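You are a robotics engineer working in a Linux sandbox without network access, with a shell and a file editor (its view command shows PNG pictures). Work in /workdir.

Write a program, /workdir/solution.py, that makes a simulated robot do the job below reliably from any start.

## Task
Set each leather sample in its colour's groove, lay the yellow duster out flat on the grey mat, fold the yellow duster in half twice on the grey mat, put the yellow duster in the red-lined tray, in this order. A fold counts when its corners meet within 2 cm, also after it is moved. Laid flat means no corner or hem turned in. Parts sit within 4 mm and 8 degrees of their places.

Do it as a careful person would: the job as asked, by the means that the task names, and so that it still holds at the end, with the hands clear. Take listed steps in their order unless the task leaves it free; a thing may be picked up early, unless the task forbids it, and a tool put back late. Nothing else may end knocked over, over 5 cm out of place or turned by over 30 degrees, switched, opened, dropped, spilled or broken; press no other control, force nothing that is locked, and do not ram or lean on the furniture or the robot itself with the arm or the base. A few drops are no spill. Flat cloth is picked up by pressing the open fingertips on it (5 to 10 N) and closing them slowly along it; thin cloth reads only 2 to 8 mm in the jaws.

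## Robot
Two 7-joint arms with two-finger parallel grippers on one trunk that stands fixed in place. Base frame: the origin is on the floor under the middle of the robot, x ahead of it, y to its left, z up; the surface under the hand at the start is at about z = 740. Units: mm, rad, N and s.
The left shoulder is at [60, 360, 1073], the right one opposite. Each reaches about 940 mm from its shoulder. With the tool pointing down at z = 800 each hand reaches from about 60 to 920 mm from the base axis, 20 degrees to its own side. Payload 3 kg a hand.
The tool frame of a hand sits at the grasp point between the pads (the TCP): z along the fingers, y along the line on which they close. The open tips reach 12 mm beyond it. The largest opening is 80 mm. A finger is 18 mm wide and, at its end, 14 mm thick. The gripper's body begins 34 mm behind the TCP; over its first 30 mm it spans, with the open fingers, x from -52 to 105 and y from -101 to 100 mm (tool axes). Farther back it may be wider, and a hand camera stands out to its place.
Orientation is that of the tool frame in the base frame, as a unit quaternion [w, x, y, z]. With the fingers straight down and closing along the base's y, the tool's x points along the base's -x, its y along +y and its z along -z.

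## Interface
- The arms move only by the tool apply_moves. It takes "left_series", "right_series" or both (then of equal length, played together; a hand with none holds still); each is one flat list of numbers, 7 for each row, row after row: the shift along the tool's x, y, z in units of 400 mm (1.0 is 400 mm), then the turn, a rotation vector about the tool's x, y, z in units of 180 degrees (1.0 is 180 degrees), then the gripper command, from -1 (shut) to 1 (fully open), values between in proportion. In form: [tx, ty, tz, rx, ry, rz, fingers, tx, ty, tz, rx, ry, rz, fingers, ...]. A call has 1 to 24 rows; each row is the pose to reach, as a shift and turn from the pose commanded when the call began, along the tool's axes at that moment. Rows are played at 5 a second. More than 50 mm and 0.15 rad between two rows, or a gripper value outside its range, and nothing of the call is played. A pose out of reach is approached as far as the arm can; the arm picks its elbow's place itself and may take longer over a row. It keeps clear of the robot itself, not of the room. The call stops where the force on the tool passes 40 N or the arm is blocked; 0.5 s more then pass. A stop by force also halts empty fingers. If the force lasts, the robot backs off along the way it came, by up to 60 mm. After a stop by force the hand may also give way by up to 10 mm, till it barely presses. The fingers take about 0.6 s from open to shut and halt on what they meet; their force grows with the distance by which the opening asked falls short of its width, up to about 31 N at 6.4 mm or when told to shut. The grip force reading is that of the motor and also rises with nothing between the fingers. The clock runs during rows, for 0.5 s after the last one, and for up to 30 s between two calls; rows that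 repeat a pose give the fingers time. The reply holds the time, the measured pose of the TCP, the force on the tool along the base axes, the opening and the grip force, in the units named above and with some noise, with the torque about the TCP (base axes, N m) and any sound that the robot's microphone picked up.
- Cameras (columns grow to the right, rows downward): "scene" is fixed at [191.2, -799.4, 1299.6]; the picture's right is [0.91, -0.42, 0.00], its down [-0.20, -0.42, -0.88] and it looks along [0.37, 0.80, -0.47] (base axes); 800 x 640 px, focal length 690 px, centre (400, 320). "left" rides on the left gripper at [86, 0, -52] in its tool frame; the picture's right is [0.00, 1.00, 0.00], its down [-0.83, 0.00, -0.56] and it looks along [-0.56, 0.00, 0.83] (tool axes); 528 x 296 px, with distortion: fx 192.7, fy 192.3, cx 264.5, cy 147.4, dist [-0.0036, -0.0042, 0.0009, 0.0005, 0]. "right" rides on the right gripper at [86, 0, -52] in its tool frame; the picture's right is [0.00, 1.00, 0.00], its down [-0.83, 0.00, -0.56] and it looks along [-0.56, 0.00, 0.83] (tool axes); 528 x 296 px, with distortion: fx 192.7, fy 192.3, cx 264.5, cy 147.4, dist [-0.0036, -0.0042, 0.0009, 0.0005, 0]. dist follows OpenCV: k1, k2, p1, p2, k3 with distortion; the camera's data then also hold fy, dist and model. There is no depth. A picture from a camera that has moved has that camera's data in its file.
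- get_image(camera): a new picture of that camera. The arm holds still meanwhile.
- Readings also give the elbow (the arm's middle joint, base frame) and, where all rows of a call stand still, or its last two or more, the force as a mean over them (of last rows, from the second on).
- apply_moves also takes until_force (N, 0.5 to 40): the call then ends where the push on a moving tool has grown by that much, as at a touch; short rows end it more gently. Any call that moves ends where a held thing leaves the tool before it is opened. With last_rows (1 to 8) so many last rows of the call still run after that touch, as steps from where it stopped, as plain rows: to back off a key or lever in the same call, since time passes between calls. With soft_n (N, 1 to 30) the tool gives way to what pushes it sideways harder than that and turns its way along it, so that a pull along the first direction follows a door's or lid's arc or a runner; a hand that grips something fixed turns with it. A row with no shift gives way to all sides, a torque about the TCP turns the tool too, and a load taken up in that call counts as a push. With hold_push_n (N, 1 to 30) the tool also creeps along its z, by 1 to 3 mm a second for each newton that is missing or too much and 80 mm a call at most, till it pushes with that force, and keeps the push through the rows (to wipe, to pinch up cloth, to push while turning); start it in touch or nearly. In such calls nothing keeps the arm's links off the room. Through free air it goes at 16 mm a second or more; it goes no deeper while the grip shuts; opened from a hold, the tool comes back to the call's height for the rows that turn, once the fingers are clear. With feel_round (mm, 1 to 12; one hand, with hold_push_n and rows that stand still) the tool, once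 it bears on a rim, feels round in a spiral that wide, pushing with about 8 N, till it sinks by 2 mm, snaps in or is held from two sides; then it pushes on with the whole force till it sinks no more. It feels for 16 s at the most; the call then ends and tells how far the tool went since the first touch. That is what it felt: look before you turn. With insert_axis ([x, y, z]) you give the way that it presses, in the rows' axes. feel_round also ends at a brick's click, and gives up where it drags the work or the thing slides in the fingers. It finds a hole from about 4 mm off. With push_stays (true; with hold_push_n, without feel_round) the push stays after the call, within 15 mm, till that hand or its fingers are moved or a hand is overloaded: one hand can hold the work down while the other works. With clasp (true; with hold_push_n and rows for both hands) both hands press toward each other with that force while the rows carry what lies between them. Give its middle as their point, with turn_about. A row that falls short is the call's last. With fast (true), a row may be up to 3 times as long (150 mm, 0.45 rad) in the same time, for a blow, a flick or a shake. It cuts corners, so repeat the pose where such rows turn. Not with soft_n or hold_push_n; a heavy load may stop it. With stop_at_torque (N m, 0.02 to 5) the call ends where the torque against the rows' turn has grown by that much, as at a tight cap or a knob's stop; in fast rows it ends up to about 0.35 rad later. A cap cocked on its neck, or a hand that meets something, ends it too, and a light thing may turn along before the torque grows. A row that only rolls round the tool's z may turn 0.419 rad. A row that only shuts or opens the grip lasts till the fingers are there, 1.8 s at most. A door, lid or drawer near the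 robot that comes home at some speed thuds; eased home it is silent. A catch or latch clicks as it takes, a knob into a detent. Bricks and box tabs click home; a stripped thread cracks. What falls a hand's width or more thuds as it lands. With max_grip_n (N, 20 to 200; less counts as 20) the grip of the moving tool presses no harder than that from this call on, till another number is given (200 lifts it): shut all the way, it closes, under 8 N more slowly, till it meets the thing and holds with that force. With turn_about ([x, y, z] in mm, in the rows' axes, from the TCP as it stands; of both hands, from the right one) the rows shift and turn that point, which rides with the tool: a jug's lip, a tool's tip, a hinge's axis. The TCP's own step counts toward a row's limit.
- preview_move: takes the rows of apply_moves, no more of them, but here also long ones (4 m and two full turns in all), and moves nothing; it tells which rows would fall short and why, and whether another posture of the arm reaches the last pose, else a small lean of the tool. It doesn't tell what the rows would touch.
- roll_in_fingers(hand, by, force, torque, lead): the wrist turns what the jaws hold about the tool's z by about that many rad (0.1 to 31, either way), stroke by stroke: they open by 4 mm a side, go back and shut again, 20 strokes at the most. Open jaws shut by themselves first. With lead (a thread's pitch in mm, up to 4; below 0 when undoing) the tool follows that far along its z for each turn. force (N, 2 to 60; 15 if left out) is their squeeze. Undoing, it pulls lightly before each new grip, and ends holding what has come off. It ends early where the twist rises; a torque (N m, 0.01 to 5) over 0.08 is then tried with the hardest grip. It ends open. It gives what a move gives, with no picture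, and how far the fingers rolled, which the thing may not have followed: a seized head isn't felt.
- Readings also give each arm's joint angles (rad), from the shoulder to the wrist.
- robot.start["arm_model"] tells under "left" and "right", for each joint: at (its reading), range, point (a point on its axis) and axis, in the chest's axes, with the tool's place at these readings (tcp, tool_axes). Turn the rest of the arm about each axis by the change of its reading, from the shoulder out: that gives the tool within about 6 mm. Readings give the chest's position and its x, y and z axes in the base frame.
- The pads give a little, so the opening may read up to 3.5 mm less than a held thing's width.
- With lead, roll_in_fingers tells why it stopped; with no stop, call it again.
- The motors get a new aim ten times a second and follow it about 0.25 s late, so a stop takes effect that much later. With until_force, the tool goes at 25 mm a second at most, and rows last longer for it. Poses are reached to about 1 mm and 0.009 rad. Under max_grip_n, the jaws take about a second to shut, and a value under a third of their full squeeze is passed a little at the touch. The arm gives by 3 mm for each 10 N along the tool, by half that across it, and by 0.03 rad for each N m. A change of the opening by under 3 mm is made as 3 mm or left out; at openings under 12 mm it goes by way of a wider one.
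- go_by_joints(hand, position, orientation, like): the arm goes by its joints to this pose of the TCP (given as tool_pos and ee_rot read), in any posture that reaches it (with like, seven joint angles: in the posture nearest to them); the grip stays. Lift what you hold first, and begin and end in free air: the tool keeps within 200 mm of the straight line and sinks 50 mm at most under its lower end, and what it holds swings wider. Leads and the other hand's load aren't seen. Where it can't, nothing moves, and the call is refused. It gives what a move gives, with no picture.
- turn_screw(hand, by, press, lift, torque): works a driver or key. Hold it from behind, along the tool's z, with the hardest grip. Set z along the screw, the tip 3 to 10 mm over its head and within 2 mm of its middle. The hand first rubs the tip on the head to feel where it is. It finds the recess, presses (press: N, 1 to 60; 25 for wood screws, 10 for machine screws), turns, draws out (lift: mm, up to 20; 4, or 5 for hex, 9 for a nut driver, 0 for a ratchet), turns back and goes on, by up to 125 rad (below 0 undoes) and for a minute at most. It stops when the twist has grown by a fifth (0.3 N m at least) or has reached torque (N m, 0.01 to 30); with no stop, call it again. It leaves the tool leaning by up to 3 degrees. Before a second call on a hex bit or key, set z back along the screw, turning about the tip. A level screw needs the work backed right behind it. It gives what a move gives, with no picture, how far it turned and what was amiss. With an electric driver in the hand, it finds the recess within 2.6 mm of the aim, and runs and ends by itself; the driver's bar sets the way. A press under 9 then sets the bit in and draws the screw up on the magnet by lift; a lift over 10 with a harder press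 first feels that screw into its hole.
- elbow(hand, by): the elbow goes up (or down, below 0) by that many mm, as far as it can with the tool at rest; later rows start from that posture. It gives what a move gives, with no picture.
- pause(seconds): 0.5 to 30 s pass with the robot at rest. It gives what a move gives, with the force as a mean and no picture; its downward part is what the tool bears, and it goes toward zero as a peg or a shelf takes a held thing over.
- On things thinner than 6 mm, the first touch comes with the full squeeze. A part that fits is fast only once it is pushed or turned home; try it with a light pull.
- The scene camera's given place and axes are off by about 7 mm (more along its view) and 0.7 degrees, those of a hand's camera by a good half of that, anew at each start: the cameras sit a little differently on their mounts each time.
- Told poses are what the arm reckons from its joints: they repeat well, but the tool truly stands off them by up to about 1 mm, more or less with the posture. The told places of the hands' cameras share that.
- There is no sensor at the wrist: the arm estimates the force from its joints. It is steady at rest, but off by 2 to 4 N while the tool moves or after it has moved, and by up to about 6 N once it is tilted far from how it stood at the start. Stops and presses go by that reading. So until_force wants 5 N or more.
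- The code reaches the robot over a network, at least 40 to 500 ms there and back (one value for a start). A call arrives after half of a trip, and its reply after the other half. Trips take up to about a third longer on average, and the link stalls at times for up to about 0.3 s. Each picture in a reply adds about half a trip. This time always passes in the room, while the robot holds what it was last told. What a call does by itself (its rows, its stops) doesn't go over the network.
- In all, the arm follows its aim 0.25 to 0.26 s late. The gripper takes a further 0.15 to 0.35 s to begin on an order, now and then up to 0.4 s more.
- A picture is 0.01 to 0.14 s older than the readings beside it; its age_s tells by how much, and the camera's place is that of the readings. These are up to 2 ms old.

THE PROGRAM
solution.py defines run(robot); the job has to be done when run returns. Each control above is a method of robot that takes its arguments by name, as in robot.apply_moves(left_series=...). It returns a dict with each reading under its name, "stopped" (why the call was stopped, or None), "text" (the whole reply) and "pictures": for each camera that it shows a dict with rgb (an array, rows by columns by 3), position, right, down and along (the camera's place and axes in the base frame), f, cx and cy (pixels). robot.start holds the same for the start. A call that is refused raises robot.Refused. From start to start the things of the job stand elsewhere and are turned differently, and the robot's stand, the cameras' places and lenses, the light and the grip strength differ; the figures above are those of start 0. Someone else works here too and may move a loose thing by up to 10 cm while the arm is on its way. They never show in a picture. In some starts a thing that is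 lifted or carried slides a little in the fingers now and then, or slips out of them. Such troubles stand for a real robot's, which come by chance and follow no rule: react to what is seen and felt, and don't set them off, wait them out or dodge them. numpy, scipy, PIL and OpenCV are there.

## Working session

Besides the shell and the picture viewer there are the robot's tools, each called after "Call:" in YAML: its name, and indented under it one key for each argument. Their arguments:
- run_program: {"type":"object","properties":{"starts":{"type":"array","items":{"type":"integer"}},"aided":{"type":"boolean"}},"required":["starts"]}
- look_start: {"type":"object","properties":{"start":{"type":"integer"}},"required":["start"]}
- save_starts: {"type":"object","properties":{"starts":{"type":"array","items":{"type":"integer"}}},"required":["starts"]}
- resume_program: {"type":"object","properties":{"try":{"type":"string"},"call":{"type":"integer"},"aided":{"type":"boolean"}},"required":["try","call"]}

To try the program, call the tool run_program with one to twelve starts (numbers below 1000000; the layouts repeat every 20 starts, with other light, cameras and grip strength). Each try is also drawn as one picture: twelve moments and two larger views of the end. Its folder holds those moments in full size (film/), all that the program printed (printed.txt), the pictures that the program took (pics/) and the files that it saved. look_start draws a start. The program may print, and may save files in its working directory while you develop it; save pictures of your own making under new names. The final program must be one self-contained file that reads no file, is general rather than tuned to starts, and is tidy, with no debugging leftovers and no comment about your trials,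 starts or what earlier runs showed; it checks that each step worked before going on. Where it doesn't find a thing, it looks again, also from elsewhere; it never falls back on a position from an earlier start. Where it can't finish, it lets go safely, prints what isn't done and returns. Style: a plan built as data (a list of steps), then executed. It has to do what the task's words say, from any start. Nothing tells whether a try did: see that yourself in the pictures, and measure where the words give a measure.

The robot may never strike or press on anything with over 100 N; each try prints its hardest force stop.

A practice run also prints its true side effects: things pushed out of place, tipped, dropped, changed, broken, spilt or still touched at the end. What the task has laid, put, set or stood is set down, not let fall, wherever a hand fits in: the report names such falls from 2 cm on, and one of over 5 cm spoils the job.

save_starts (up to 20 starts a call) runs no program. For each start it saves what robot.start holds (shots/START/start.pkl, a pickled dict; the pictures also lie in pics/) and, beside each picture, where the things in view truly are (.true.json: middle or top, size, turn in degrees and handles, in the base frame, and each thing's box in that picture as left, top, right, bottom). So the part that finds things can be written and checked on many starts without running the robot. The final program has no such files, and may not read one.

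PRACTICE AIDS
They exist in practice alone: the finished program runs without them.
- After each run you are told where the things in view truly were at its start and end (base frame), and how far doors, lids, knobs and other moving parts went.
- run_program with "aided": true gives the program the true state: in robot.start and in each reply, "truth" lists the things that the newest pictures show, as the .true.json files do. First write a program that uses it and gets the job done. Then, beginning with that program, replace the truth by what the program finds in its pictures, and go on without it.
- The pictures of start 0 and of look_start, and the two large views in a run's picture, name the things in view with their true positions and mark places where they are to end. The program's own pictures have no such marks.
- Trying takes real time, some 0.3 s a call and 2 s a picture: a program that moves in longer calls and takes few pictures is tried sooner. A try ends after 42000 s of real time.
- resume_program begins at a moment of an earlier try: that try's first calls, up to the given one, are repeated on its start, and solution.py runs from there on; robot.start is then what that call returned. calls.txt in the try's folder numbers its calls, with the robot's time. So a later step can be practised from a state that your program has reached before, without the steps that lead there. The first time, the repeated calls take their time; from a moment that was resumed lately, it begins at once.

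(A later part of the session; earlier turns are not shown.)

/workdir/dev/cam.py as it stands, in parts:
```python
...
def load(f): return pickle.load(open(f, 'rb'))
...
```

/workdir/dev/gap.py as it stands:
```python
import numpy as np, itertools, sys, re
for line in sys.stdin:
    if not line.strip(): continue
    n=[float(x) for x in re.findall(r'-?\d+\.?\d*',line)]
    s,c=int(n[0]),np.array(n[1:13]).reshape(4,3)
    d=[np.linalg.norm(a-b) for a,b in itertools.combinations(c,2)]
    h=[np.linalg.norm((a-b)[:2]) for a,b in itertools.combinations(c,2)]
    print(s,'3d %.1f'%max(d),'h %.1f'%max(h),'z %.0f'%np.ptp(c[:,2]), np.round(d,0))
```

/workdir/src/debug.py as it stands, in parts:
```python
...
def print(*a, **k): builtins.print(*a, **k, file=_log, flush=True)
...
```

Call:
run_program:
  starts: [112,113,114,115,116,117,118,119,120,121,122,123]

```text
start 112: the program ran to its end; ended at 5720 s after 2570 calls; force stops 7, the hardest at 79 N; side effects: none; picture: runs/138_start112/film.png
truly, at the start (base frame, mm): grooved sample board middle [358.0, -151.0, 748.0], turned 107.0 degrees; tan leather sample middle [635.0, -360.0, 745.0], turned 64.0 degrees; black leather sample middle [515.0, -278.0, 745.0], turned -91.0 degrees; red leather sample middle [631.0, -275.0, 745.0], turned 91.0 degrees; teal leather sample middle [551.0, -184.0, 745.0], turned -93.0 degrees; brown studded leather sample middle [495.0, -332.0, 745.0], turned -116.0 degrees; silver glitter leather sample middle [548.0, -240.0, 745.0], turned -88.0 degrees; pink glitter leather sample middle [647.0, -195.0, 745.0], turned 137.0 degrees; yellow duster middle [670.0, 343.0, 758.0], its own corners [[750.0, 363.0, 741.0], [762.0, 294.0, 752.0], [581.0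, 367.0, 741.0], [661.0, 433.0, 741.0]], 25% lying open; grey mat top [467.0, 60.0, 742.0], turned 90.0 degrees; cloth tray top [373.0, 380.0, 744.0], turned -86.0 degrees; red-lined tray middle [373.0, 380.0, 752.0], turned -86.0 degrees; sample leaflet middle [817.0, -173.0, 873.0], turned -90.0 degrees; folded teal t-shirt middle [423.0, -502.0, 771.0], turned -89.0 degrees
truly, at the end (base frame, mm): grooved sample board middle [357.0, -152.0, 748.0], turned 102.0 degrees; tan leather sample middle [372.0, -225.0, 754.0], turned 102.0 degrees; black leather sample middle [367.0, -200.0, 754.0], turned 102.0 degrees; red leather sample middle [362.0, -176.0, 754.0], turned 102.0 degrees; teal leather sample middle [356.0, -152.0, 755.0], turned 102.0 degrees; brown studded leather sample middle [353.0, -127.0, 755.0], turned 102.0 degrees; silver glitter leather sample middle [346.0, -103.0, 755.0], turned 102.0 degrees; pink glitter leather sample middle [341.0, -79.0, 756.0], turned 102.0 degrees; yellow duster middle [355.0, 375.0, 748.0], its own corners [[420.0, 308.0, 761.0], [424.0, 306.0, 759.0], [422.0, 300.0, 749.0], [418.0, 301.0, 745.0]], 25% lying open; grey mat top [467.0, 60.0, 742.0], turned 90.0 degrees; cloth tray top [373.0, 380.0, 744.0], turned -86.0 degrees; folded teal t-shirt middle [423.0, -502.0, 771.0], turned -89.0 degrees; folded teal t-shirt middle [426.0, -498.0, 750.0], turned -91.0 degrees; red-lined tray middle [373.0, 380.0, 752.0], turned -86.0 degrees; blue-lined tray middle [632.0, -505.0, 750.0], turned -90.0 degrees; pink tin middle [407.0, -705.0, 755.0], turned -90.0 degrees
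Could not lay the duster out flat on the mat yet: no second corner has come free
Could not lay the duster out flat on the mat yet: no second corner has come free
Could not lay the duster out flat on the mat yet: no second corner has come free
Could not lay the duster out flat on the mat yet: the fingers did not catch the cloth
Could not lay the duster out flat on the mat yet: no second corner has come free
Could not lay the duster out flat on the mat yet: the fingers did not catch the cloth
Could not lay the duster out flat on the mat yet: the fingers did not catch the cloth
The job is done.

start 113: the program ran to its end; ended at 5373 s after 2508 calls; force stops 8, the hardest at 63 N; side effects: none; picture: runs/138_start113/film.png
truly, at the start (base frame, mm): grooved sample board middle [350.0, -280.0, 748.0], turned 74.0 degrees; tan leather sample middle [614.0, -340.0, 745.0], turned -93.0 degrees; black leather sample middle [512.0, -381.0, 745.0], turned -87.0 degrees; red leather sample middle [638.0, -387.0, 745.0], turned -76.0 degrees; teal leather sample middle [519.0, -248.0, 747.0], turned 5.0 degrees; brown studded leather sample middle [637.0, -441.0, 745.0], turned -74.0 degrees; silver glitter leather sample middle [499.0, -322.0, 745.0], turned -89.0 degrees; pink glitter leather sample middle [606.0, -272.0, 745.0], turned 128.0 degrees; yellow duster middle [657.0, 306.0, 757.0], its own corners [[749.0, 353.0, 741.0], [752.0, 269.0, 741.0], [562.0, 304.0, 742.0], [643.0, 391.0, 741.0]], 26% lying open; grey mat top [467.0, -40.0, 742.0], turned 90.0 degrees; cloth tray top [369.0, 273.0, 744.0], turned -94.0 degrees; sample leaflet middle [813.0, -262.0, 873.0], turned -88.0 degrees; folded teal t-shirt middle [422.0,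 -602.0, 771.0], turned -89.0 degrees; blue-lined tray middle [632.0, -605.0, 750.0], turned -90.0 degrees; folded teal t-shirt middle [425.0, -598.0, 750.0], turned -91.0 degrees; red-lined tray middle [369.0, 273.0, 752.0], turned -94.0 degrees
truly, at the end (base frame, mm): grooved sample board middle [349.0, -282.0, 748.0], turned 74.0 degrees; tan leather sample middle [329.0, -355.0, 753.0], turned 74.0 degrees; black leather sample middle [337.0, -331.0, 754.0], turned 75.0 degrees; red leather sample middle [343.0, -307.0, 754.0], turned 74.0 degrees; teal leather sample middle [348.0, -282.0, 754.0], turned 74.0 degrees; brown studded leather sample middle [357.0, -258.0, 755.0], turned 75.0 degrees; silver glitter leather sample middle [364.0, -234.0, 755.0], turned 75.0 degrees; pink glitter leather sample middle [370.0, -210.0, 755.0], turned 74.0 degrees; yellow duster middle [354.0, 274.0, 748.0], its own corners [[407.0, 207.0, 763.0], [411.0, 193.0, 745.0], [421.0, 199.0, 745.0], [422.0, 211.0, 751.0]], 26% lying open; grey mat top [467.0, -40.0, 742.0], turned 90.0 degrees; cloth tray top [368.0, 274.0, 744.0], turned -93.0 degrees; folded teal t-shirt middle [422.0, -602.0, 771.0], turned -89.0 degrees; folded teal t-shirt middle [425.0, -598.0, 750.0], turned -91.0 degrees; red-lined tray middle [368.0, 274.0, 752.0], turned -93.0 degrees; blue-lined tray middle [632.0, -605.0, 750.0], turned -90.0 degrees; pink tin middle [407.0, -805.0, 755.0], turned -90.0 degrees
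Could not lay the duster out flat on the mat yet: no corner has come free
Could not lay the duster out flat on the mat yet: no second corner has come free
Could not lay the duster out flat on the mat yet: no second corner has come free
Could not lay the duster out flat on the mat yet: the fingers did not catch the cloth
Could not fold it in half again yet: stopped in row 2 (left hand): the force on the tool passed its limit at 62 N (the readings are from after the stop); the commanded pose is now the measured one
Could not fold it in half again yet: the tray or the board is in the fingers' way
Could not fold it in half again yet: stopped in row 3 (right hand): the force on the tool passed its limit at 60 N (the readings are from after the stop) (hand on the other arm); the commanded pose is now the measured one
The job is done.

start 114: the program ran to its end; ended at 7222 s after 3266 calls; force stops 0; side effects: none; picture: runs/138_start114/film.png
truly, at the start (base frame, mm): grooved sample board middle [437.0, -406.0, 746.0], turned -86.0 degrees; tan leather sample middle [694.0, -362.0, 745.0], turned -108.0 degrees; black leather sample middle [566.0, -384.0, 745.0], turned -82.0 degrees; red leather sample middle [716.0, -426.0, 745.0], turned 70.0 degrees; teal leather sample middle [751.0, -519.0, 745.0], turned 101.0 degrees; brown studded leather sample middle [584.0, -458.0, 745.0], turned -117.0 degrees; silver glitter leather sample middle [779.0, -306.0, 745.0], turned 167.0 degrees; pink glitter leather sample middle [592.0, -324.0, 745.0], turned 58.0 degrees; yellow duster middle [769.0, 220.0, 755.0], its own corners [[852.0, 267.0, 741.0], [867.0, 185.0, 750.0], [679.0, 217.0, 741.0], [747.0, 313.0, 741.0]], 27% lying open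; grey mat top [567.0, -90.0, 742.0], turned 90.0 degrees; cloth tray top [478.0, 209.0, 744.0], turned -91.0 degrees; red-lined tray middle [478.0, 209.0, 752.0], turned -91.0 degrees; folded teal t-shirt middle [522.0, -652.0, 771.0], turned -89.0 degrees; folded teal t-shirt middle [525.0, -648.0, 750.0], turned -91.0 degrees
truly, at the end (base frame, mm): grooved sample board middle [437.0, -406.0, 746.0], turned -86.0 degrees; tan leather sample middle [431.0, -332.0, 753.0], turned -86.0 degrees; black leather sample middle [434.0, -356.0, 753.0], turned -86.0 degrees; red leather sample middle [436.0, -381.0, 753.0], turned -86.0 degrees; teal leather sample middle [436.0, -406.0, 753.0], turned -86.0 degrees; brown studded leather sample middle [438.0, -431.0, 753.0], turned -86.0 degrees; silver glitter leather sample middle [440.0, -456.0, 753.0], turned -86.0 degrees; pink glitter leather sample middle [442.0, -481.0, 753.0], turned -85.0 degrees; yellow duster middle [504.0, -168.0, 746.0], its own corners [[436.0, -225.0, 744.0], [441.0, -240.0, 752.0], [416.0, -223.0, 743.0], [439.0, -224.0, 743.0]], 27% lying open; grey mat top [567.0, -90.0, 742.0], turned 90.0 degrees; cloth tray top [478.0, 209.0, 744.0], turned -91.0 degrees; folded teal t-shirt middle [522.0, -652.0, 771.0], turned -89.0 degrees; folded teal t-shirt middle [525.0, -648.0, 750.0], turned -91.0 degrees; red-lined tray middle [478.0, 209.0, 752.0], turned -91.0 degrees; blue-lined tray middle [732.0, -655.0, 750.0], turned -90.0 degrees; pink tin middle [507.0, -855.0, 755.0], turned -90.0 degrees
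Could not lay the duster out flat on the mat yet: stopped in row 3 (right hand): the held thing left the tool; the commanded pose is now the measured one
Could not lay the duster out flat on the mat yet: stopped in row 22 (left hand): the held thing left the tool; the commanded pose is now the measured one
Could not lay the duster out flat on the mat yet: no corner has come free
Not done: fold it in half again
Not done: put the duster in the red-lined tray
Not done: slide the board back to its place
Not done: see that the samples still sit in their grooves

start 115: the program ran to its end; ended at 7080 s after 2752 calls; force stops 0; side effects: none; picture: runs/138_start115/film.png
truly, at the start (base frame, mm): grooved sample board middle [483.0, -407.0, 746.0], turned -92.0 degrees; tan leather sample middle [744.0, -396.0, 745.0], turned -101.0 degrees; black leather sample middle [760.0, -529.0, 745.0], turned -78.0 degrees; red leather sample middle [738.0, -470.0, 745.0], turned -88.0 degrees; teal leather sample middle [617.0, -321.0, 745.0], turned -80.0 degrees; brown studded leather sample middle [610.0, -467.0, 745.0], turned -81.0 degrees; silver glitter leather sample middle [612.0, -385.0, 745.0], turned -61.0 degrees; pink glitter leather sample middle [758.0, -342.0, 745.0], turned -82.0 degrees; yellow duster middle [734.0, 233.0, 755.0], its own corners [[827.0, 280.0, 741.0], [839.0, 195.0, 753.0], [641.0, 223.0, 741.0], [668.0, 307.0, 742.0]], 29% lying open; grey mat top [567.0, -90.0, 742.0], turned 90.0 degrees; cloth tray top [480.0, 243.0, 744.0], turned -90.0 degrees; red-lined tray middle [480.0, 243.0, 752.0], turned -90.0 degrees; folded teal t-shirt middle [523.0, -652.0, 771.0], turned -89.0 degrees; folded teal t-shirt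 middle [526.0, -648.0, 750.0], turned -91.0 degrees; sample leaflet middle [918.0, -279.0, 873.0], turned -91.0 degrees; blue-lined tray middle [732.0, -655.0, 750.0], turned -90.0 degrees
truly, at the end (base frame, mm): grooved sample board middle [483.0, -407.0, 746.0], turned -92.0 degrees; tan leather sample middle [486.0, -332.0, 753.0], turned -93.0 degrees; black leather sample middle [485.0, -357.0, 753.0], turned -92.0 degrees; red leather sample middle [485.0, -382.0, 753.0], turned -93.0 degrees; teal leather sample middle [483.0, -407.0, 753.0], turned -92.0 degrees; brown studded leather sample middle [482.0, -433.0, 753.0], turned -92.0 degrees; silver glitter leather sample middle [482.0, -457.0, 753.0], turned -92.0 degrees; pink glitter leather sample middle [480.0, -482.0, 753.0], turned -92.0 degrees; yellow duster middle [461.0, 252.0, 748.0], its own corners [[524.0, 181.0, 757.0], [523.0, 202.0, 763.0], [530.0, 181.0, 749.0], [526.0, 182.0, 758.0]], 26% lying open; grey mat top [567.0, -90.0, 742.0], turned 90.0 degrees; cloth tray top [475.0, 243.0, 744.0], turned -91.0 degrees; folded teal t-shirt middle [523.0, -652.0, 771.0], turned -89.0 degrees; red-lined tray middle [475.0, 243.0, 752.0], turned -91.0 degrees; folded teal t-shirt middle [526.0, -648.0, 750.0], turned -91.0 degrees; blue-lined tray middle [732.0, -655.0, 750.0], turned -90.0 degrees; pink tin middle [507.0, -855.0, 755.0], turned -90.0 degrees
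Could not lay the duster out flat on the mat yet: the fingers did not catch the cloth
Could not lay the duster out flat on the mat yet: no corner has come free
Could not lay the duster out flat on the mat yet: no second corner has come free
Could not lay the duster out flat on the mat yet: the fingers did not catch the cloth
Could not lay the duster out flat on the mat yet: the fingers did not catch the cloth
Not done: put the duster in the red-lined tray
Not done: slide the board back to its place
Not done: see that the samples still sit in their grooves

start 116: the program ran to its end; ended at 4539 s after 2067 calls; force stops 0; side effects: none; picture: runs/138_start116/film.png
truly, at the start (base frame, mm): grooved sample board middle [436.0, -349.0, 746.0], turned -99.0 degrees; tan leather sample middle [782.0, -367.0, 745.0], turned -7.0 degrees; black leather sample middle [678.0, -360.0, 745.0], turned -97.0 degrees; red leather sample middle [718.0, -431.0, 745.0], turned -154.0 degrees; teal leather sample middle [615.0, -268.0, 745.0], turned 87.0 degrees; brown studded leather sample middle [595.0, -431.0, 745.0], turned -63.0 degrees; silver glitter leather sample middle [573.0, -329.0, 745.0], turned -112.0 degrees; pink glitter leather sample middle [768.0, -253.0, 745.0], turned -67.0 degrees; yellow duster middle [737.0, 269.0, 755.0], its own corners [[837.0, 312.0, 741.0], [833.0, 228.0, 741.0], [636.0, 282.0, 742.0], [750.0, 336.0, 748.0]], 26% lying open; grey mat top [567.0, -40.0, 742.0], turned 90.0 degrees; cloth tray top [476.0, 278.0, 744.0], turned -97.0 degrees; red-lined tray middle [476.0, 278.0, 752.0], turned -97.0 degrees; folded teal t-shirt middle [523.0, -602.0, 771.0], turned -89.0 degrees; folded teal t-shirt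 middle [526.0, -598.0, 750.0], turned -91.0 degrees
truly, at the end (base frame, mm): grooved sample board middle [436.0, -348.0, 746.0], turned -99.0 degrees; tan leather sample middle [448.0, -274.0, 753.0], turned -98.0 degrees; black leather sample middle [443.0, -299.0, 753.0], turned -99.0 degrees; red leather sample middle [440.0, -323.0, 753.0], turned -99.0 degrees; teal leather sample middle [436.0, -348.0, 753.0], turned -99.0 degrees; brown studded leather sample middle [431.0, -373.0, 753.0], turned -98.0 degrees; silver glitter leather sample middle [428.0, -398.0, 753.0], turned -99.0 degrees; pink glitter leather sample middle [424.0, -422.0, 753.0], turned -99.0 degrees; yellow duster middle [465.0, 293.0, 748.0], its own corners [[533.0, 226.0, 756.0], [526.0, 225.0, 756.0], [533.0, 221.0, 745.0], [534.0, 221.0, 745.0]], 25% lying open; grey mat top [567.0, -40.0, 742.0], turned 90.0 degrees; cloth tray top [476.0, 278.0, 744.0], turned -97.0 degrees; folded teal t-shirt middle [523.0, -602.0, 771.0], turned -89.0 degrees; red-lined tray middle [476.0, 278.0, 752.0], turned -97.0 degrees; folded teal t-shirt middle [526.0, -598.0, 750.0], turned -91.0 degrees; pink tin middle [507.0, -805.0, 755.0], turned -90.0 degrees; blue-lined tray middle [732.0, -605.0, 750.0], turned -90.0 degrees
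Could not lay the duster out flat on the mat yet: stopped in row 8 (right hand): the held thing left the tool; the commanded pose is now the measured one
The job is done.

start 117: the program ran to its end; ended at 1280 s after 619 calls; force stops 0; side effects: none; picture: runs/138_start117/film.png
truly, at the start (base frame, mm): grooved sample board middle [455.0, -207.0, 748.0], turned 109.0 degrees; tan leather sample middle [721.0, -305.0, 745.0], turned -86.0 degrees; black leather sample middle [648.0, -363.0, 745.0], turned 3.0 degrees; red leather sample middle [727.0, -351.0, 745.0], turned -96.0 degrees; teal leather sample middle [716.0, -422.0, 745.0], turned -35.0 degrees; brown studded leather sample middle [557.0, -373.0, 745.0], turned -47.0 degrees; silver glitter leather sample middle [623.0, -258.0, 745.0], turned -69.0 degrees; pink glitter leather sample middle [785.0, -119.0, 745.0], turned 3.0 degrees; yellow duster middle [738.0, 325.0, 758.0], its own corners [[808.0, 362.0, 741.0], [824.0, 292.0, 745.0], [664.0, 362.0, 741.0], [753.0, 414.0, 741.0]], 22% lying open; grey mat top [567.0, 10.0, 742.0], turned 90.0 degrees; cloth tray top [481.0, 327.0, 744.0], turned -85.0 degrees; red-lined tray middle [481.0, 327.0, 752.0], turned -85.0 degrees; folded teal t-shirt middle [523.0, -552.0, 771.0], turned -89.0 degrees; folded teal t-shirt middle [526.0, -548.0, 750.0], turned -91.0 degrees; sample leaflet middle [925.0, -190.0, 873.0], turned -89.0 degrees; blue-lined tray middle [732.0, -555.0, 750.0], turned -90.0 degrees
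truly, at the end (base frame, mm): grooved sample board middle [452.0, -206.0, 748.0], turned 102.0 degrees; tan leather sample middle [469.0, -278.0, 754.0], turned 103.0 degrees; black leather sample middle [462.0, -254.0, 754.0], turned 102.0 degrees; red leather sample middle [457.0, -230.0, 754.0], turned 102.0 degrees; teal leather sample middle [453.0, -205.0, 755.0], turned 102.0 degrees; brown studded leather sample middle [448.0, -181.0, 755.0], turned 102.0 degrees; silver glitter leather sample middle [443.0, -157.0, 755.0], turned 103.0 degrees; pink glitter leather sample middle [436.0, -132.0, 756.0], turned 102.0 degrees; yellow duster middle [468.0, 328.0, 748.0], its own corners [[541.0, 268.0, 745.0], [539.0, 268.0, 746.0], [546.0, 270.0, 751.0], [545.0, 268.0, 758.0]], 25% lying open; grey mat top [567.0, 10.0, 742.0], turned 90.0 degrees; cloth tray top [481.0, 327.0, 744.0], turned -85.0 degrees; folded teal t-shirt middle [523.0, -552.0, 771.0], turned -89.0 degrees; red-lined tray middle [481.0, 327.0, 752.0], turned -85.0 degrees; folded teal t-shirt middle [526.0, -548.0, 750.0], turned -91.0 degrees; pink tin middle [507.0, -755.0, 755.0], turned -90.0 degrees; blue-lined tray middle [732.0, -555.0, 750.0], turned -90.0 degrees
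Could not set leather sample 4 of 7 in its groove yet: the fingers did not close on the sample
The job is done.

start 118: the program ran to its end; ended at 2816 s after 1370 calls; force stops 0; side effects: none; picture: runs/138_start118/film.png
truly, at the start (base frame, mm): grooved sample board middle [446.0, -352.0, 746.0], turned -90.0 degrees; tan leather sample middle [757.0, -364.0, 745.0], turned 93.0 degrees; black leather sample middle [629.0, -400.0, 745.0], turned -88.0 degrees; red leather sample middle [751.0, -441.0, 745.0], turned 83.0 degrees; teal leather sample middle [598.0, -272.0, 745.0], turned -99.0 degrees; brown studded leather sample middle [632.0, -448.0, 745.0], turned 84.0 degrees; silver glitter leather sample middle [572.0, -362.0, 745.0], turned -86.0 degrees; pink glitter leather sample middle [724.0, -271.0, 745.0], turned 68.0 degrees; yellow duster middle [738.0, 257.0, 756.0], its own corners [[821.0, 305.0, 741.0], [831.0, 221.0, 747.0], [648.0, 252.0, 741.0], [727.0, 352.0, 741.0]], 27% lying open; grey mat top [567.0, -40.0, 742.0], turned 90.0 degrees; cloth tray top [477.0, 287.0, 744.0], turned -89.0 degrees; red-lined tray middle [477.0, 287.0, 752.0], turned -89.0 degrees; folded teal t-shirt middle [522.0, -602.0, 771.0], turned -89.0 degrees; folded teal t-shirt middle [525.0, -598.0, 750.0], turned -91.0 degrees; sample leaflet middle [934.0, -328.0, 873.0], turned -90.0 degrees
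truly, at the end (base frame, mm): grooved sample board middle [447.0, -348.0, 746.0], turned -90.0 degrees; tan leather sample middle [447.0, -274.0, 753.0], turned -91.0 degrees; black leather sample middle [447.0, -299.0, 753.0], turned -90.0 degrees; red leather sample middle [447.0, -323.0, 753.0], turned -91.0 degrees; teal leather sample middle [446.0, -348.0, 753.0], turned -90.0 degrees; brown studded leather sample middle [447.0, -374.0, 753.0], turned -91.0 degrees; silver glitter leather sample middle [447.0, -398.0, 753.0], turned -90.0 degrees; pink glitter leather sample middle [448.0, -423.0, 753.0], turned -90.0 degrees; yellow duster middle [466.0, 290.0, 748.0], its own corners [[541.0, 231.0, 758.0], [541.0, 228.0, 745.0], [544.0, 229.0, 749.0], [546.0, 236.0, 750.0]], 25% lying open; grey mat top [567.0, -40.0, 742.0], turned 90.0 degrees; cloth tray top [477.0, 287.0, 744.0], turned -89.0 degrees; folded teal t-shirt middle [522.0, -602.0, 771.0], turned -89.0 degrees; red-lined tray middle [477.0, 287.0, 752.0], turned -89.0 degrees; folded teal t-shirt middle [525.0, -598.0, 750.0], turned -91.0 degrees; pink tin middle [507.0, -805.0, 755.0], turned -90.0 degrees; blue-lined tray middle [732.0, -605.0, 750.0], turned -90.0 degrees
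Could not lay the duster out flat on the mat yet: no second corner has come free
Could not lay the duster out flat on the mat yet: no second corner has come free
The job is done.

start 119: the program ran to its end; ended at 1159 s after 579 calls; force stops 0; side effects: none; picture: runs/138_start119/film.png
truly, at the start (base frame, mm): grooved sample board middle [427.0, -250.0, 746.0], turned -98.0 degrees; tan leather sample middle [675.0, -212.0, 745.0], turned 105.0 degrees; black leather sample middle [698.0, -359.0, 745.0], turned 58.0 degrees; red leather sample middle [689.0, -291.0, 745.0], turned -81.0 degrees; teal leather sample middle [613.0, -159.0, 745.0], turned 106.0 degrees; brown studded leather sample middle [565.0, -338.0, 745.0], turned -81.0 degrees; silver glitter leather sample middle [566.0, -271.0, 745.0], turned 40.0 degrees; pink glitter leather sample middle [727.0, -108.0, 745.0], turned 171.0 degrees; yellow duster middle [675.0, 364.0, 755.0], its own corners [[762.0, 412.0, 741.0], [770.0, 327.0, 747.0], [592.0, 359.0, 741.0], [661.0, 453.0, 741.0]], 28% lying open; grey mat top [517.0, 60.0, 742.0], turned 90.0 degrees; cloth tray top [439.0, 370.0, 744.0], turned -90.0 degrees; red-lined tray middle [439.0, 370.0, 752.0], turned -90.0 degrees; sample leaflet middle [870.0, -121.0, 873.0], turned -86.0 degrees
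truly, at the end (base frame, mm): grooved sample board middle [428.0, -249.0, 746.0], turned -98.0 degrees; tan leather sample middle [439.0, -175.0, 753.0], turned -98.0 degrees; black leather sample middle [435.0, -200.0, 753.0], turned -98.0 degrees; red leather sample middle [431.0, -224.0, 753.0], turned -98.0 degrees; teal leather sample middle [429.0, -250.0, 753.0], turned -98.0 degrees; brown studded leather sample middle [424.0, -274.0, 753.0], turned -98.0 degrees; silver glitter leather sample middle [422.0, -299.0, 753.0], turned -98.0 degrees; pink glitter leather sample middle [419.0, -324.0, 753.0], turned -99.0 degrees; yellow duster middle [429.0, 375.0, 747.0], its own corners [[506.0, 310.0, 745.0], [500.0, 307.0, 745.0], [502.0, 315.0, 757.0], [505.0, 323.0, 749.0]], 26% lying open; grey mat top [517.0, 60.0, 742.0], turned 90.0 degrees; cloth tray top [439.0, 370.0, 744.0], turned -90.0 degrees; folded teal t-shirt middle [473.0, -502.0, 771.0], turned -89.0 degrees; folded teal t-shirt middle [476.0, -498.0, 750.0], turned -91.0 degrees; red-lined tray middle [439.0, 370.0, 752.0], turned -90.0 degrees; pink tin middle [457.0, -705.0, 755.0], turned -90.0 degrees; blue-lined tray middle [682.0, -505.0, 750.0], turned -90.0 degrees
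The job is done.

start 120: the program ran to its end; ended at 3298 s after 1510 calls; force stops 0; side effects: none; picture: runs/138_start120/film.png
truly, at the start (base frame, mm): grooved sample board middle [410.0, -253.0, 746.0], turned -92.0 degrees; tan leather sample middle [680.0, -247.0, 745.0], turned -104.0 degrees; black leather sample middle [544.0, -278.0, 745.0], turned -98.0 degrees; red leather sample middle [678.0, -319.0, 745.0], turned 60.0 degrees; teal leather sample middle [543.0, -163.0, 745.0], turned -90.0 degrees; brown studded leather sample middle [561.0, -335.0, 745.0], turned -89.0 degrees; silver glitter leather sample middle [559.0, -234.0, 745.0], turned -80.0 degrees; pink glitter leather sample middle [698.0, -171.0, 746.0], turned 162.0 degrees; yellow duster middle [708.0, 388.0, 757.0], its own corners [[816.0, 420.0, 741.0], [794.0, 338.0, 748.0], [585.0, 387.0, 741.0], [716.0, 471.0, 742.0]], 27% lying open; grey mat top [517.0, 60.0, 742.0], turned 90.0 degrees; cloth tray top [435.0, 366.0, 744.0], turned -92.0 degrees; sample leaflet middle [863.0, -224.0, 873.0], turned -92.0 degrees; red-lined tray middle [435.0, 366.0, 752.0], turned -92.0 degrees; folded teal t-shirt middle [473.0, -502.0, 771.0], turned -89.0 degrees; folded teal t-shirt middle [476.0, -498.0, 750.0], turned -91.0 degrees; blue-lined tray middle [682.0, -505.0, 750.0], turned -90.0 degrees
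truly, at the end (base frame, mm): grooved sample board middle [410.0, -253.0, 746.0], turned -92.0 degrees; tan leather sample middle [413.0, -178.0, 753.0], turned -93.0 degrees; black leather sample middle [413.0, -203.0, 753.0], turned -93.0 degrees; red leather sample middle [410.0, -228.0, 753.0], turned -92.0 degrees; teal leather sample middle [410.0, -254.0, 753.0], turned -92.0 degrees; brown studded leather sample middle [409.0, -278.0, 753.0], turned -92.0 degrees; silver glitter leather sample middle [408.0, -303.0, 753.0], turned -92.0 degrees; pink glitter leather sample middle [407.0, -328.0, 753.0], turned -92.0 degrees; yellow duster middle [428.0, 374.0, 748.0], its own corners [[500.0, 313.0, 759.0], [497.0, 305.0, 745.0], [506.0, 312.0, 750.0], [491.0, 321.0, 748.0]], 25% lying open; grey mat top [517.0, 60.0, 742.0], turned 90.0 degrees; cloth tray top [435.0, 366.0, 744.0], turned -92.0 degrees; folded teal t-shirt middle [473.0, -502.0, 771.0], turned -89.0 degrees; folded teal t-shirt middle [476.0, -498.0, 750.0], turned -91.0 degrees; red-lined tray middle [435.0, 366.0, 752.0], turned -92.0 degrees; pink tin middle [457.0, -705.0, 755.0], turned -90.0 degrees; blue-lined tray middle [682.0, -505.0, 750.0], turned -90.0 degrees
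Could not lay the duster out flat on the mat yet: no second corner has come free
Could not lay the duster out flat on the mat yet: no second corner has come free
Could not fold it in half again yet: an arm can't follow the way
The job is done.

start 121: the program ran to its end; ended at 3638 s after 1699 calls; force stops 2, the hardest at 56 N; side effects: none; picture: runs/138_start121/film.png
truly, at the start (base frame, mm): grooved sample board middle [433.0, -259.0, 746.0], turned -90.0 degrees; tan leather sample middle [560.0, -304.0, 745.0], turned -87.0 degrees; black leather sample middle [591.0, -261.0, 745.0], turned -99.0 degrees; red leather sample middle [718.0, -211.0, 745.0], turned 113.0 degrees; teal leather sample middle [556.0, -182.0, 745.0], turned 87.0 degrees; brown studded leather sample middle [698.0, -369.0, 745.0], turned 178.0 degrees; silver glitter leather sample middle [576.0, -218.0, 745.0], turned -87.0 degrees; pink glitter leather sample middle [730.0, -284.0, 745.0], turned 75.0 degrees; yellow duster middle [765.0, 397.0, 757.0], its own corners [[869.0, 419.0, 741.0], [850.0, 343.0, 752.0], [676.0, 407.0, 741.0], [736.0, 492.0, 742.0]], 26% lying open; grey mat top [567.0, 60.0, 742.0], turned 90.0 degrees; cloth tray top [470.0, 390.0, 744.0], turned -90.0 degrees; red-lined tray middle [470.0, 390.0, 752.0], turned -90.0 degrees; sample leaflet middle [911.0, -151.0, 873.0], turned -91.0 degrees; folded teal t-shirt middle [523.0, -502.0, 771.0], turned -89.0 degrees; folded teal t-shirt middle [526.0, -498.0, 750.0], turned -91.0 degrees; blue-lined tray middle [732.0, -505.0, 750.0], turned -90.0 degrees
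truly, at the end (base frame, mm): grooved sample board middle [434.0, -254.0, 746.0], turned -90.0 degrees; tan leather sample middle [433.0, -179.0, 753.0], turned -90.0 degrees; black leather sample middle [433.0, -204.0, 753.0], turned -89.0 degrees; red leather sample middle [435.0, -230.0, 753.0], turned -92.0 degrees; teal leather sample middle [433.0, -255.0, 753.0], turned -90.0 degrees; brown studded leather sample middle [434.0, -280.0, 753.0], turned -90.0 degrees; silver glitter leather sample middle [434.0, -304.0, 753.0], turned -91.0 degrees; pink glitter leather sample middle [434.0, -329.0, 753.0], turned -91.0 degrees; yellow duster middle [459.0, 396.0, 748.0], its own corners [[537.0, 333.0, 745.0], [534.0, 333.0, 745.0], [527.0, 329.0, 753.0], [532.0, 331.0, 752.0]], 26% lying open; grey mat top [567.0, 60.0, 742.0], turned 90.0 degrees; cloth tray top [470.0, 390.0, 744.0], turned -90.0 degrees; folded teal t-shirt middle [523.0, -502.0, 771.0], turned -89.0 degrees; red-lined tray middle [470.0, 390.0, 752.0], turned -90.0 degrees; folded teal t-shirt middle [526.0, -498.0, 750.0], turned -91.0 degrees; pink tin middle [507.0, -705.0, 755.0], turned -90.0 degrees; blue-lined tray middle [732.0, -505.0, 750.0], turned -90.0 degrees
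Could not lay the duster out flat on the mat yet: no second corner has come free
The job is done.

start 122: the program ran to its end; ended at 3125 s after 1306 calls; force stops 0; side effects: none; picture: runs/138_start122/film.png
truly, at the start (base frame, mm): grooved sample board middle [391.0, -242.0, 748.0], turned -99.0 degrees; tan leather sample middle [664.0, -307.0, 745.0], turned -116.0 degrees; black leather sample middle [562.0, -320.0, 745.0], turned -89.0 degrees; red leather sample middle [670.0, -403.0, 745.0], turned 8.0 degrees; teal leather sample middle [554.0, -217.0, 745.0], turned -91.0 degrees; brown studded leather sample middle [553.0, -375.0, 745.0], turned -88.0 degrees; silver glitter leather sample middle [534.0, -254.0, 745.0], turned -99.0 degrees; pink glitter leather sample middle [686.0, -218.0, 745.0], turned -83.0 degrees; yellow duster middle [717.0, 316.0, 755.0], its own corners [[803.0, 372.0, 741.0], [813.0, 291.0, 744.0], [628.0, 329.0, 744.0], [679.0, 407.0, 741.0]], 26% lying open; grey mat top [517.0, 10.0, 742.0], turned 90.0 degrees; cloth tray top [435.0, 311.0, 744.0], turned -92.0 degrees; red-lined tray middle [435.0, 311.0, 752.0], turned -92.0 degrees; folded teal t-shirt middle [473.0, -552.0, 771.0], turned -89.0 degrees; folded teal t-shirt middle [476.0, -548.0, 750.0], turned -91.0 degrees; sample leaflet middle [864.0, -266.0, 873.0], turned -89.0 degrees; blue-lined tray middle [682.0, -555.0, 750.0], turned -90.0 degrees
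truly, at the end (base frame, mm): grooved sample board middle [392.0, -240.0, 748.0], turned -98.0 degrees; tan leather sample middle [402.0, -166.0, 755.0], turned -98.0 degrees; black leather sample middle [397.0, -191.0, 755.0], turned -97.0 degrees; red leather sample middle [394.0, -215.0, 755.0], turned -98.0 degrees; teal leather sample middle [391.0, -240.0, 754.0], turned -97.0 degrees; brown studded leather sample middle [388.0, -265.0, 754.0], turned -98.0 degrees; silver glitter leather sample middle [385.0, -289.0, 754.0], turned -98.0 degrees; pink glitter leather sample middle [381.0, -314.0, 753.0], turned -98.0 degrees; yellow duster middle [419.0, 310.0, 748.0], its own corners [[484.0, 235.0, 745.0], [477.0, 236.0, 744.0], [475.0, 233.0, 760.0], [477.0, 235.0, 759.0]], 25% lying open; grey mat top [517.0, 10.0, 742.0], turned 90.0 degrees; cloth tray top [435.0, 311.0, 744.0], turned -92.0 degrees; folded teal t-shirt middle [473.0, -552.0, 771.0], turned -89.0 degrees; folded teal t-shirt middle [476.0, -548.0, 750.0], turned -91.0 degrees; red-lined tray middle [435.0, 311.0, 752.0], turned -92.0 degrees; blue-lined tray middle [682.0, -555.0, 750.0], turned -90.0 degrees; pink tin middle [457.0, -755.0, 755.0], turned -90.0 degrees
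Could not lay the duster out flat on the mat yet: stopped in row 13 (right hand): the held thing left the tool; the commanded pose is now the measured one
Could not lay the duster out flat on the mat yet: no corner has come free
Could not lay the duster out flat on the mat yet: no corner has come free
Could not lay the duster out flat on the mat yet: no second corner has come free
The job is done.

start 123: the program ran to its end; ended at 7242 s after 3329 calls; force stops 1, the hardest at 58 N; side effects: none; picture: runs/138_start123/film.png
truly, at the start (base frame, mm): grooved sample board middle [460.0, -303.0, 746.0], turned -86.0 degrees; tan leather sample middle [723.0, -274.0, 745.0], turned -87.0 degrees; black leather sample middle [593.0, -317.0, 745.0], turned -86.0 degrees; red leather sample middle [697.0, -320.0, 745.0], turned -96.0 degrees; teal leather sample middle [639.0, -208.0, 745.0], turned -81.0 degrees; brown studded leather sample middle [707.0, -381.0, 745.0], turned -104.0 degrees; silver glitter leather sample middle [590.0, -264.0, 745.0], turned -105.0 degrees; pink glitter leather sample middle [748.0, -232.0, 745.0], turned -88.0 degrees; yellow duster middle [758.0, 339.0, 756.0], its own corners [[829.0, 402.0, 741.0], [861.0, 341.0, 748.0], [675.0, 329.0, 741.0], [761.0, 431.0, 741.0]], 25% lying open; grey mat top [567.0, 10.0, 742.0], turned 90.0 degrees; cloth tray top [484.0, 319.0, 744.0], turned -88.0 degrees; red-lined tray middle [484.0, 319.0, 752.0], turned -88.0 degrees; sample leaflet middle [920.0, -206.0, 873.0], turned -91.0 degrees
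truly, at the end (base frame, mm): grooved sample board middle [460.0, -302.0, 746.0], turned -86.0 degrees; tan leather sample middle [453.0, -227.0, 753.0], turned -86.0 degrees; black leather sample middle [457.0, -252.0, 753.0], turned -86.0 degrees; red leather sample middle [459.0, -277.0, 753.0], turned -86.0 degrees; teal leather sample middle [459.0, -302.0, 753.0], turned -86.0 degrees; brown studded leather sample middle [461.0, -327.0, 753.0], turned -86.0 degrees; silver glitter leather sample middle [463.0, -351.0, 753.0], turned -86.0 degrees; pink glitter leather sample middle [464.0, -377.0, 753.0], turned -86.0 degrees; yellow duster middle [506.0, -70.0, 747.0], its own corners [[434.0, -142.0, 753.0], [435.0, -121.0, 743.0], [442.0, -142.0, 743.0], [421.0, -126.0, 760.0]], 26% lying open; grey mat top [567.0, 10.0, 742.0], turned 90.0 degrees; folded teal t-shirt middle [523.0, -552.0, 771.0], turned -89.0 degrees; folded teal t-shirt middle [526.0, -548.0, 750.0], turned -91.0 degrees; red-lined tray middle [484.0, 319.0, 752.0], turned -88.0 degrees; pink tin middle [507.0, -755.0, 755.0], turned -90.0 degrees; blue-lined tray middle [732.0, -555.0, 750.0], turned -90.0 degrees
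Could not lay the duster out flat on the mat yet: no second corner has come free
Not done: fold it in half again
Not done: put the duster in the red-lined tray
Not done: slide the board back to its place
Not done: see that the samples still sit in their grooves
```

```bash
cd /workdir; python3 dev/gap.py <<'E'
112 [[420.0, 308.0, 761.0], [424.0, 306.0, 759.0], [422.0, 300.0, 749.0], [418.0, 301.0, 745.0]]
113 [[407.0, 207.0, 763.0], [411.0, 193.0, 745.0], [421.0, 199.0, 745.0], [422.0, 211.0, 751.0]]
115 [[524.0, 181.0, 757.0], [523.0, 202.0, 763.0], [530.0, 181.0, 749.0], [526.0, 182.0, 758.0]]
116 [[533.0, 226.0, 756.0], [526.0, 225.0, 756.0], [533.0, 221.0, 745.0], [534.0, 221.0, 745.0]]
117 [[541.0, 268.0, 745.0], [539.0, 268.0, 746.0], [546.0, 270.0, 751.0], [545.0, 268.0, 758.0]]
118 [[541.0, 231.0, 758.0], [541.0, 228.0, 745.0], [544.0, 229.0, 749.0], [546.0, 236.0, 750.0]]
119 [[506.0, 310.0, 745.0], [500.0, 307.0, 745.0], [502.0, 315.0, 757.0], [505.0, 323.0, 749.0]]
120 [[500.0, 313.0, 759.0], [497.0, 305.0, 745.0], [506.0, 312.0, 750.0], [491.0, 321.0, 748.0]]
121 [[537.0, 333.0, 745.0], [534.0, 333.0, 745.0], [527.0, 329.0, 753.0], [532.0, 331.0, 752.0]]
122 [[484.0, 235.0, 745.0], [477.0, 236.0, 744.0], [475.0, 233.0, 760.0], [477.0, 235.0, 759.0]]
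E
(python3 dev/why.py '138_start11[2-5]' & python3 dev/why.py '138_start11[6-9]' '138_start12?'; wait) 2>&1 | tail -3
cat > dev/seq.py <<'E'
import pickle,glob,sys,numpy as np
for f in sorted(glob.glob('/workdir/dev/why_%s*.pkl'%sys.argv[1])):
    print('\n==',f[-7:-4],end=' '); R=pickle.load(open(f,'rb')); ben=None
    for i,r in enumerate(R):
        last=i+1==len(R) or R[i+1]['n']-r['n']>24
        if r['cover']>0.36:
            ok=i+1<len(R) and R[i+1]['cover']<0.36 and R[i+1]['n']-r['n']<90
            if r['st']: ben=r['st'][0][2]; w=r['size']
            print('\n%d'%r['n'] if ok else '[%d %dx%d r%d d%.0f %s]'%(r['n'],*r['size'],r['r'],r['d'],' '.join('%.0f,%.0f'%tuple(s[3]) for s in r['st'][:2])),end=' ')
        elif r['st']:
            s=r['st'][0]
            if s[1]==(-1,-1): print('F2:%d e%.0f,%.0f s%.0f,%.0f o%.0f,%.0f'%(r['n'],*(r['size']-w*(1,.5)),*s[3],*(ben-s[2])),end=' ')
            else: print('T:%d e%.0f,%.0f s%.0f,%.0f'%(r['n'],*(r['size'][::-1]-w*(1,.5)),*s[3][::-1]),end=' ')
        elif last: print('X:%d %dx%d r%d d%.0f'%(r['n'],*r['size'],r['r'],r['d']),end=' ')
E
python3 dev/seq.py 138
```

```text
112 3d 17.6 h 8.2 z 16 [ 5. 15. 18. 12. 16.  6.]
113 3d 24.2 h 21.1 z 18 [23. 24. 20. 12. 22. 13.]
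115 3d 26.2 h 22.1 z 14 [22. 10.  2. 26. 21. 10.]
116 3d 14.2 h 8.9 z 11 [ 7. 12. 12. 14. 14.  1.]
117 3d 13.6 h 7.3 z 13 [ 2.  8. 14.  9. 13.  7.]
118 3d 13.3 h 9.4 z 13 [13. 10. 11.  5. 11.  7.]
119 3d 17.2 h 16.8 z 12 [ 7. 14. 14. 15. 17. 12.]
120 3d 17.6 h 17.5 z 14 [16. 11. 16. 12. 17. 18.]
121 3d 13.4 h 10.8 z 8 [ 3. 13.  9. 11.  8.  5.]
122 3d 17.6 h 9.2 z 16 [ 7. 18. 16. 16. 15.  3.]

== 112 
335 F2:412 e3,2 s6,6 o-2,5 X:446 152x163 r290 d7 
716 F2:762 e4,5 s0,18 o-1,3 
960 F2:1006 e7,4 s0,6 o0,13 
1111 F2:1182 e1,11 s0,6 o0,23 [1329 157x312 r33 d12 0,17] 
1414 X:1479 156x169 r628 d16 
1951 F2:1995 e0,0 s0,15 o2,0 
2236 X:2297 151x157 r402 d8 
2567 F2:2611 e5,3 s0,0 o-1,8 T:2643 e4,3 s6,6 
== 113 
358 F2:408 e5,-0 s0,10 o-3,9 X:442 144x143 r289 d6 
598 X:647 161x152 r146 d18 [891 139x282 r0 d24 ] 
1024 X:1072 143x143 r95 d5 
1379 X:1456 147x142 r230 d7 
2043 X:2091 144x138 r204 d3 [2285 139x284 r2 d8 0,12 8,0] [2317 137x283 r40 d7 0,20 0,0] [2356 139x283 r127 d10 0,20 0,34] 
2508 F2:2555 e4,1 s0,0 o-4,8 T:2589 e4,4 s6,8 
== 114 
389 X:455 164x165 r482 d23 
809 X:871 152x155 r680 d4 
1006 F2:1073 e10,1 s0,0 o8,1 
1237 F2:1298 e2,-1 s20,8 o2,6 
1440 F2:1487 e3,1 s0,9 o-3,5 X:1518 156x159 r348 d6 
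1662 F2:1708 e10,1 s0,9 o6,3 
2242 F2:2287 e6,1 s14,16 o3,4 
2477 F2:2534 e6,8 s0,16 o6,12 
2667 F2:2711 e2,23 s0,28 o-3,50 [2987 153x307 r0 d25 ] 
3086 F2:3132 e1,1 s0,18 o-0,5 
3299 X:3359 164x155 r38 d19 
== 115 
315 F2:372 e2,4 s0,8 o-1,6 T:406 e2,5 s0,12 
558 F2:624 e2,-2 s16,43 o-1,1 
811 X:872 160x165 r192 d34 
1057 X:1131 171x195 r1493 d28 
1308 X:1355 153x150 r181 d3 
1456 X:1501 155x153 r206 d7 [1678 145x310 r0 d7 0,0] 
1762 X:1809 156x157 r16 d18 
1954 F2:2016 e-0,9 s0,14 o-5,12 
2160 F2:2207 e-0,-1 s0,13 o1,3 X:2238 157x151 r325 d6 
2343 F2:2405 e2,7 s0,0 o-1,25 
2554 F2:2598 e4,1 s18,0 o-1,11 
2745 F2:2807 e-1,8 s6,0 o1,8 T:2839 e5,5 s10,11 
== 116 [412 166x304 r41 d5 29,0] [734 161x314 r75 d10 0,14] 
837 F2:894 e4,2 s10,18 o2,1 
1001 F2:1062 e6,4 s0,0 o-3,11 [1285 153x313 r0 d20 ] 
1473 X:1520 158x160 r320 d7 
1662 F2:1717 e2,10 s0,0 o7,17 
1889 F2:1953 e7,2 s17,0 o8,4 
2056 F2:2110 e1,1 s0,10 o-0,2 T:2142 e0,-2 s0,6 
== 117 
427 F2:473 e4,-3 s0,14 o5,1 
582 F2:628 e4,2 s0,0 o-0,6 T:661 e0,4 s0,0 
== 118 
322 F2:382 e4,1 s0,10 o3,2 T:414 e3,3 s0,21 
567 X:662 174x153 r148 d17 
797 F2:863 e7,2 s0,18 o2,3 [983 162x312 r54 d10 0,10] 
1067 F2:1114 e2,4 s0,7 o-1,9 T:1145 e4,4 s0,12 
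1361 F2:1408 e5,-0 s0,0 o-1,6 T:1439 e5,1 s0,0 
== 119 
370 F2:417 e14,4 s0,8 o12,-3 
550 F2:599 e4,-1 s4,0 o-1,1 T:631 e8,2 s8,6 
== 120 
375 F2:422 e10,-1 s0,0 o8,-1 
708 F2:755 e6,2 s0,6 o2,12 
861 X:926 162x164 r125 d23 
1085 X:1142 157x147 r1512 d23 
1284 F2:1333 e3,5 s0,13 o2,9 
1504 F2:1550 e6,-2 s0,0 o-1,0 T:1582 e6,1 s7,6 
== 121 [331 148x308 r149 d9 24,0] 
418 F2:476 e4,2 s0,12 o2,8 
607 F2:656 e7,6 s0,0 o3,19 
762 F2:808 e3,3 s0,8 o1,5 T:840 e2,3 s0,12 
1111 F2:1157 e6,2 s0,0 o-1,17 
1336 F2:1381 e13,3 s0,0 o10,10 
1509 F2:1557 e4,-1 s14,0 o-0,3 
1686 F2:1741 e5,2 s0,8 o7,1 T:1773 e4,1 s0,9 
== 122 
334 F2:382 e3,-0 s6,10 o4,2 
516 F2:563 e8,5 s12,0 o5,14 
707 F2:753 e6,2 s0,0 o0,11 
892 F2:937 e9,-0 s0,0 o4,7 
1278 F2:1344 e6,1 s0,0 o5,7 T:1376 e4,-0 s0,8 
== 123 
370 F2:419 e3,8 s0,8 o5,14 
789 F2:835 e6,4 s11,12 o0,12 [921 159x301 r330 d7 ] [1030 158x309 r149 d17 ] [1131 146x297 r63 d16 ] 
1298 F2:1343 e3,2 s0,17 o3,3 
1560 F2:1605 e1,-6 s0,12 o1,0 X:1637 157x151 r298 d7 [1784 145x302 r187 d19 ] [1883 143x297 r280 d16 ] [1979 143x295 r358 d19 ] 
2100 X:2155 155x164 r54 d17 
2294 F2:2343 e11,5 s0,0 o15,21 
2493 X:2556 179x160 r219 d42 
2957 X:3021 168x149 r163 d8 [3123 159x305 r200 d10 ] 
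3204 X:3250 153x159 r117 d6 
3359 X:3424 164x156 r192 d16 
```

```bash
cd /workdir; ls; cmp solution.py dev/solution_v11.py && echo same; wc solution.py; cat src/plan.py
```

```text
__pycache__
dev
l.sh
m.sh
n.sh
pics
runs
s.sh
shots
solution.py
src
start0
v
same
  2160  13542 110129 solution.py


# ---------------------------------------------------------------- the plan

# A step's act is repeated, at most so many attempts, till its done holds; let_go frees the hands after a hitch.
# A step that builds on the one before it goes back to that one if its result has been lost.
Step = namedtuple("Step", "goal done act let_go attempts builds_on", defaults=(False,))

PATIENCE = 7000.0   # seconds, after which each step gets only one more attempt


def build_plan(site, sorter, folder):
    samples = len(GROOVE_APEXES)
    return [
        Step("find the grey mat", site.has_bearings, site.get_bearings, site.stand_back, 4),
        *(Step(f"set leather sample {count} of {samples} in its groove",
               partial(sorter.seated, count), sorter.set_next, sorter.let_go, 10) for count in range(1, samples + 1)),
        Step("make room on the mat", sorter.has_made_room, sorter.make_room, sorter.let_go, 3),
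        Step("lay the duster out flat on the mat", folder.is_flat, folder.spread, folder.let_go, 160),
        Step("fold the duster in half", partial(folder.is_folded, 1), folder.fold_first, folder.let_go, 60, True),
        Step("fold it in half again", partial(folder.is_folded, 2), folder.fold_second, folder.let_go, 28, True),
        Step("put the duster in the red-lined tray", folder.is_put_away, folder.put_away, folder.let_go, 15, True),
        Step("slide the board back to its place", sorter.is_back, sorter.slide_back, sorter.let_go, 3),
        Step("see that the samples still sit in their grooves", sorter.still_seated, sorter.set_next, sorter.let_go, 4),
    ]


def persist(action):
    """Carries out a move to safety, and takes it up again if it is stopped."""
    for _ in range(3):
        try:
            return action()
        except Hitch as hitch:
            print(f"While letting go: {hitch}")


def execute(plan, clock):
    """Works through the plan, and returns the steps that are not done."""
    left, index = [step.attempts for step in plan], 0
    while index < len(plan):
        step = plan[index]
        if clock() > PATIENCE:
            left = [min(attempts, 1) for attempts in left]
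        try:
            if step.done():
                index += 1
                continue
            if left[index] and step.builds_on and not plan[index - 1].done():
                index -= 1
                continue
            if left[index]:
                print('\n>>', step.act.__name__, end=': ')  #DBG
                step.act()
        except Hitch as hitch:
            print(f"Could not {step.goal} yet: {hitch}")
            persist(step.let_go)
        if not left[index]:
            break
        left[index] -= 1
    return plan[index:]


def run(robot):
    site = Site(robot)
    undone = execute(build_plan(site, Sorter(site), Folder(site)), site.arms.time)
    persist(site.stand_back)
    for step in undone:
        print(f"Not done: {step.goal}")
    if not undone:
        print("The job is done.")
```

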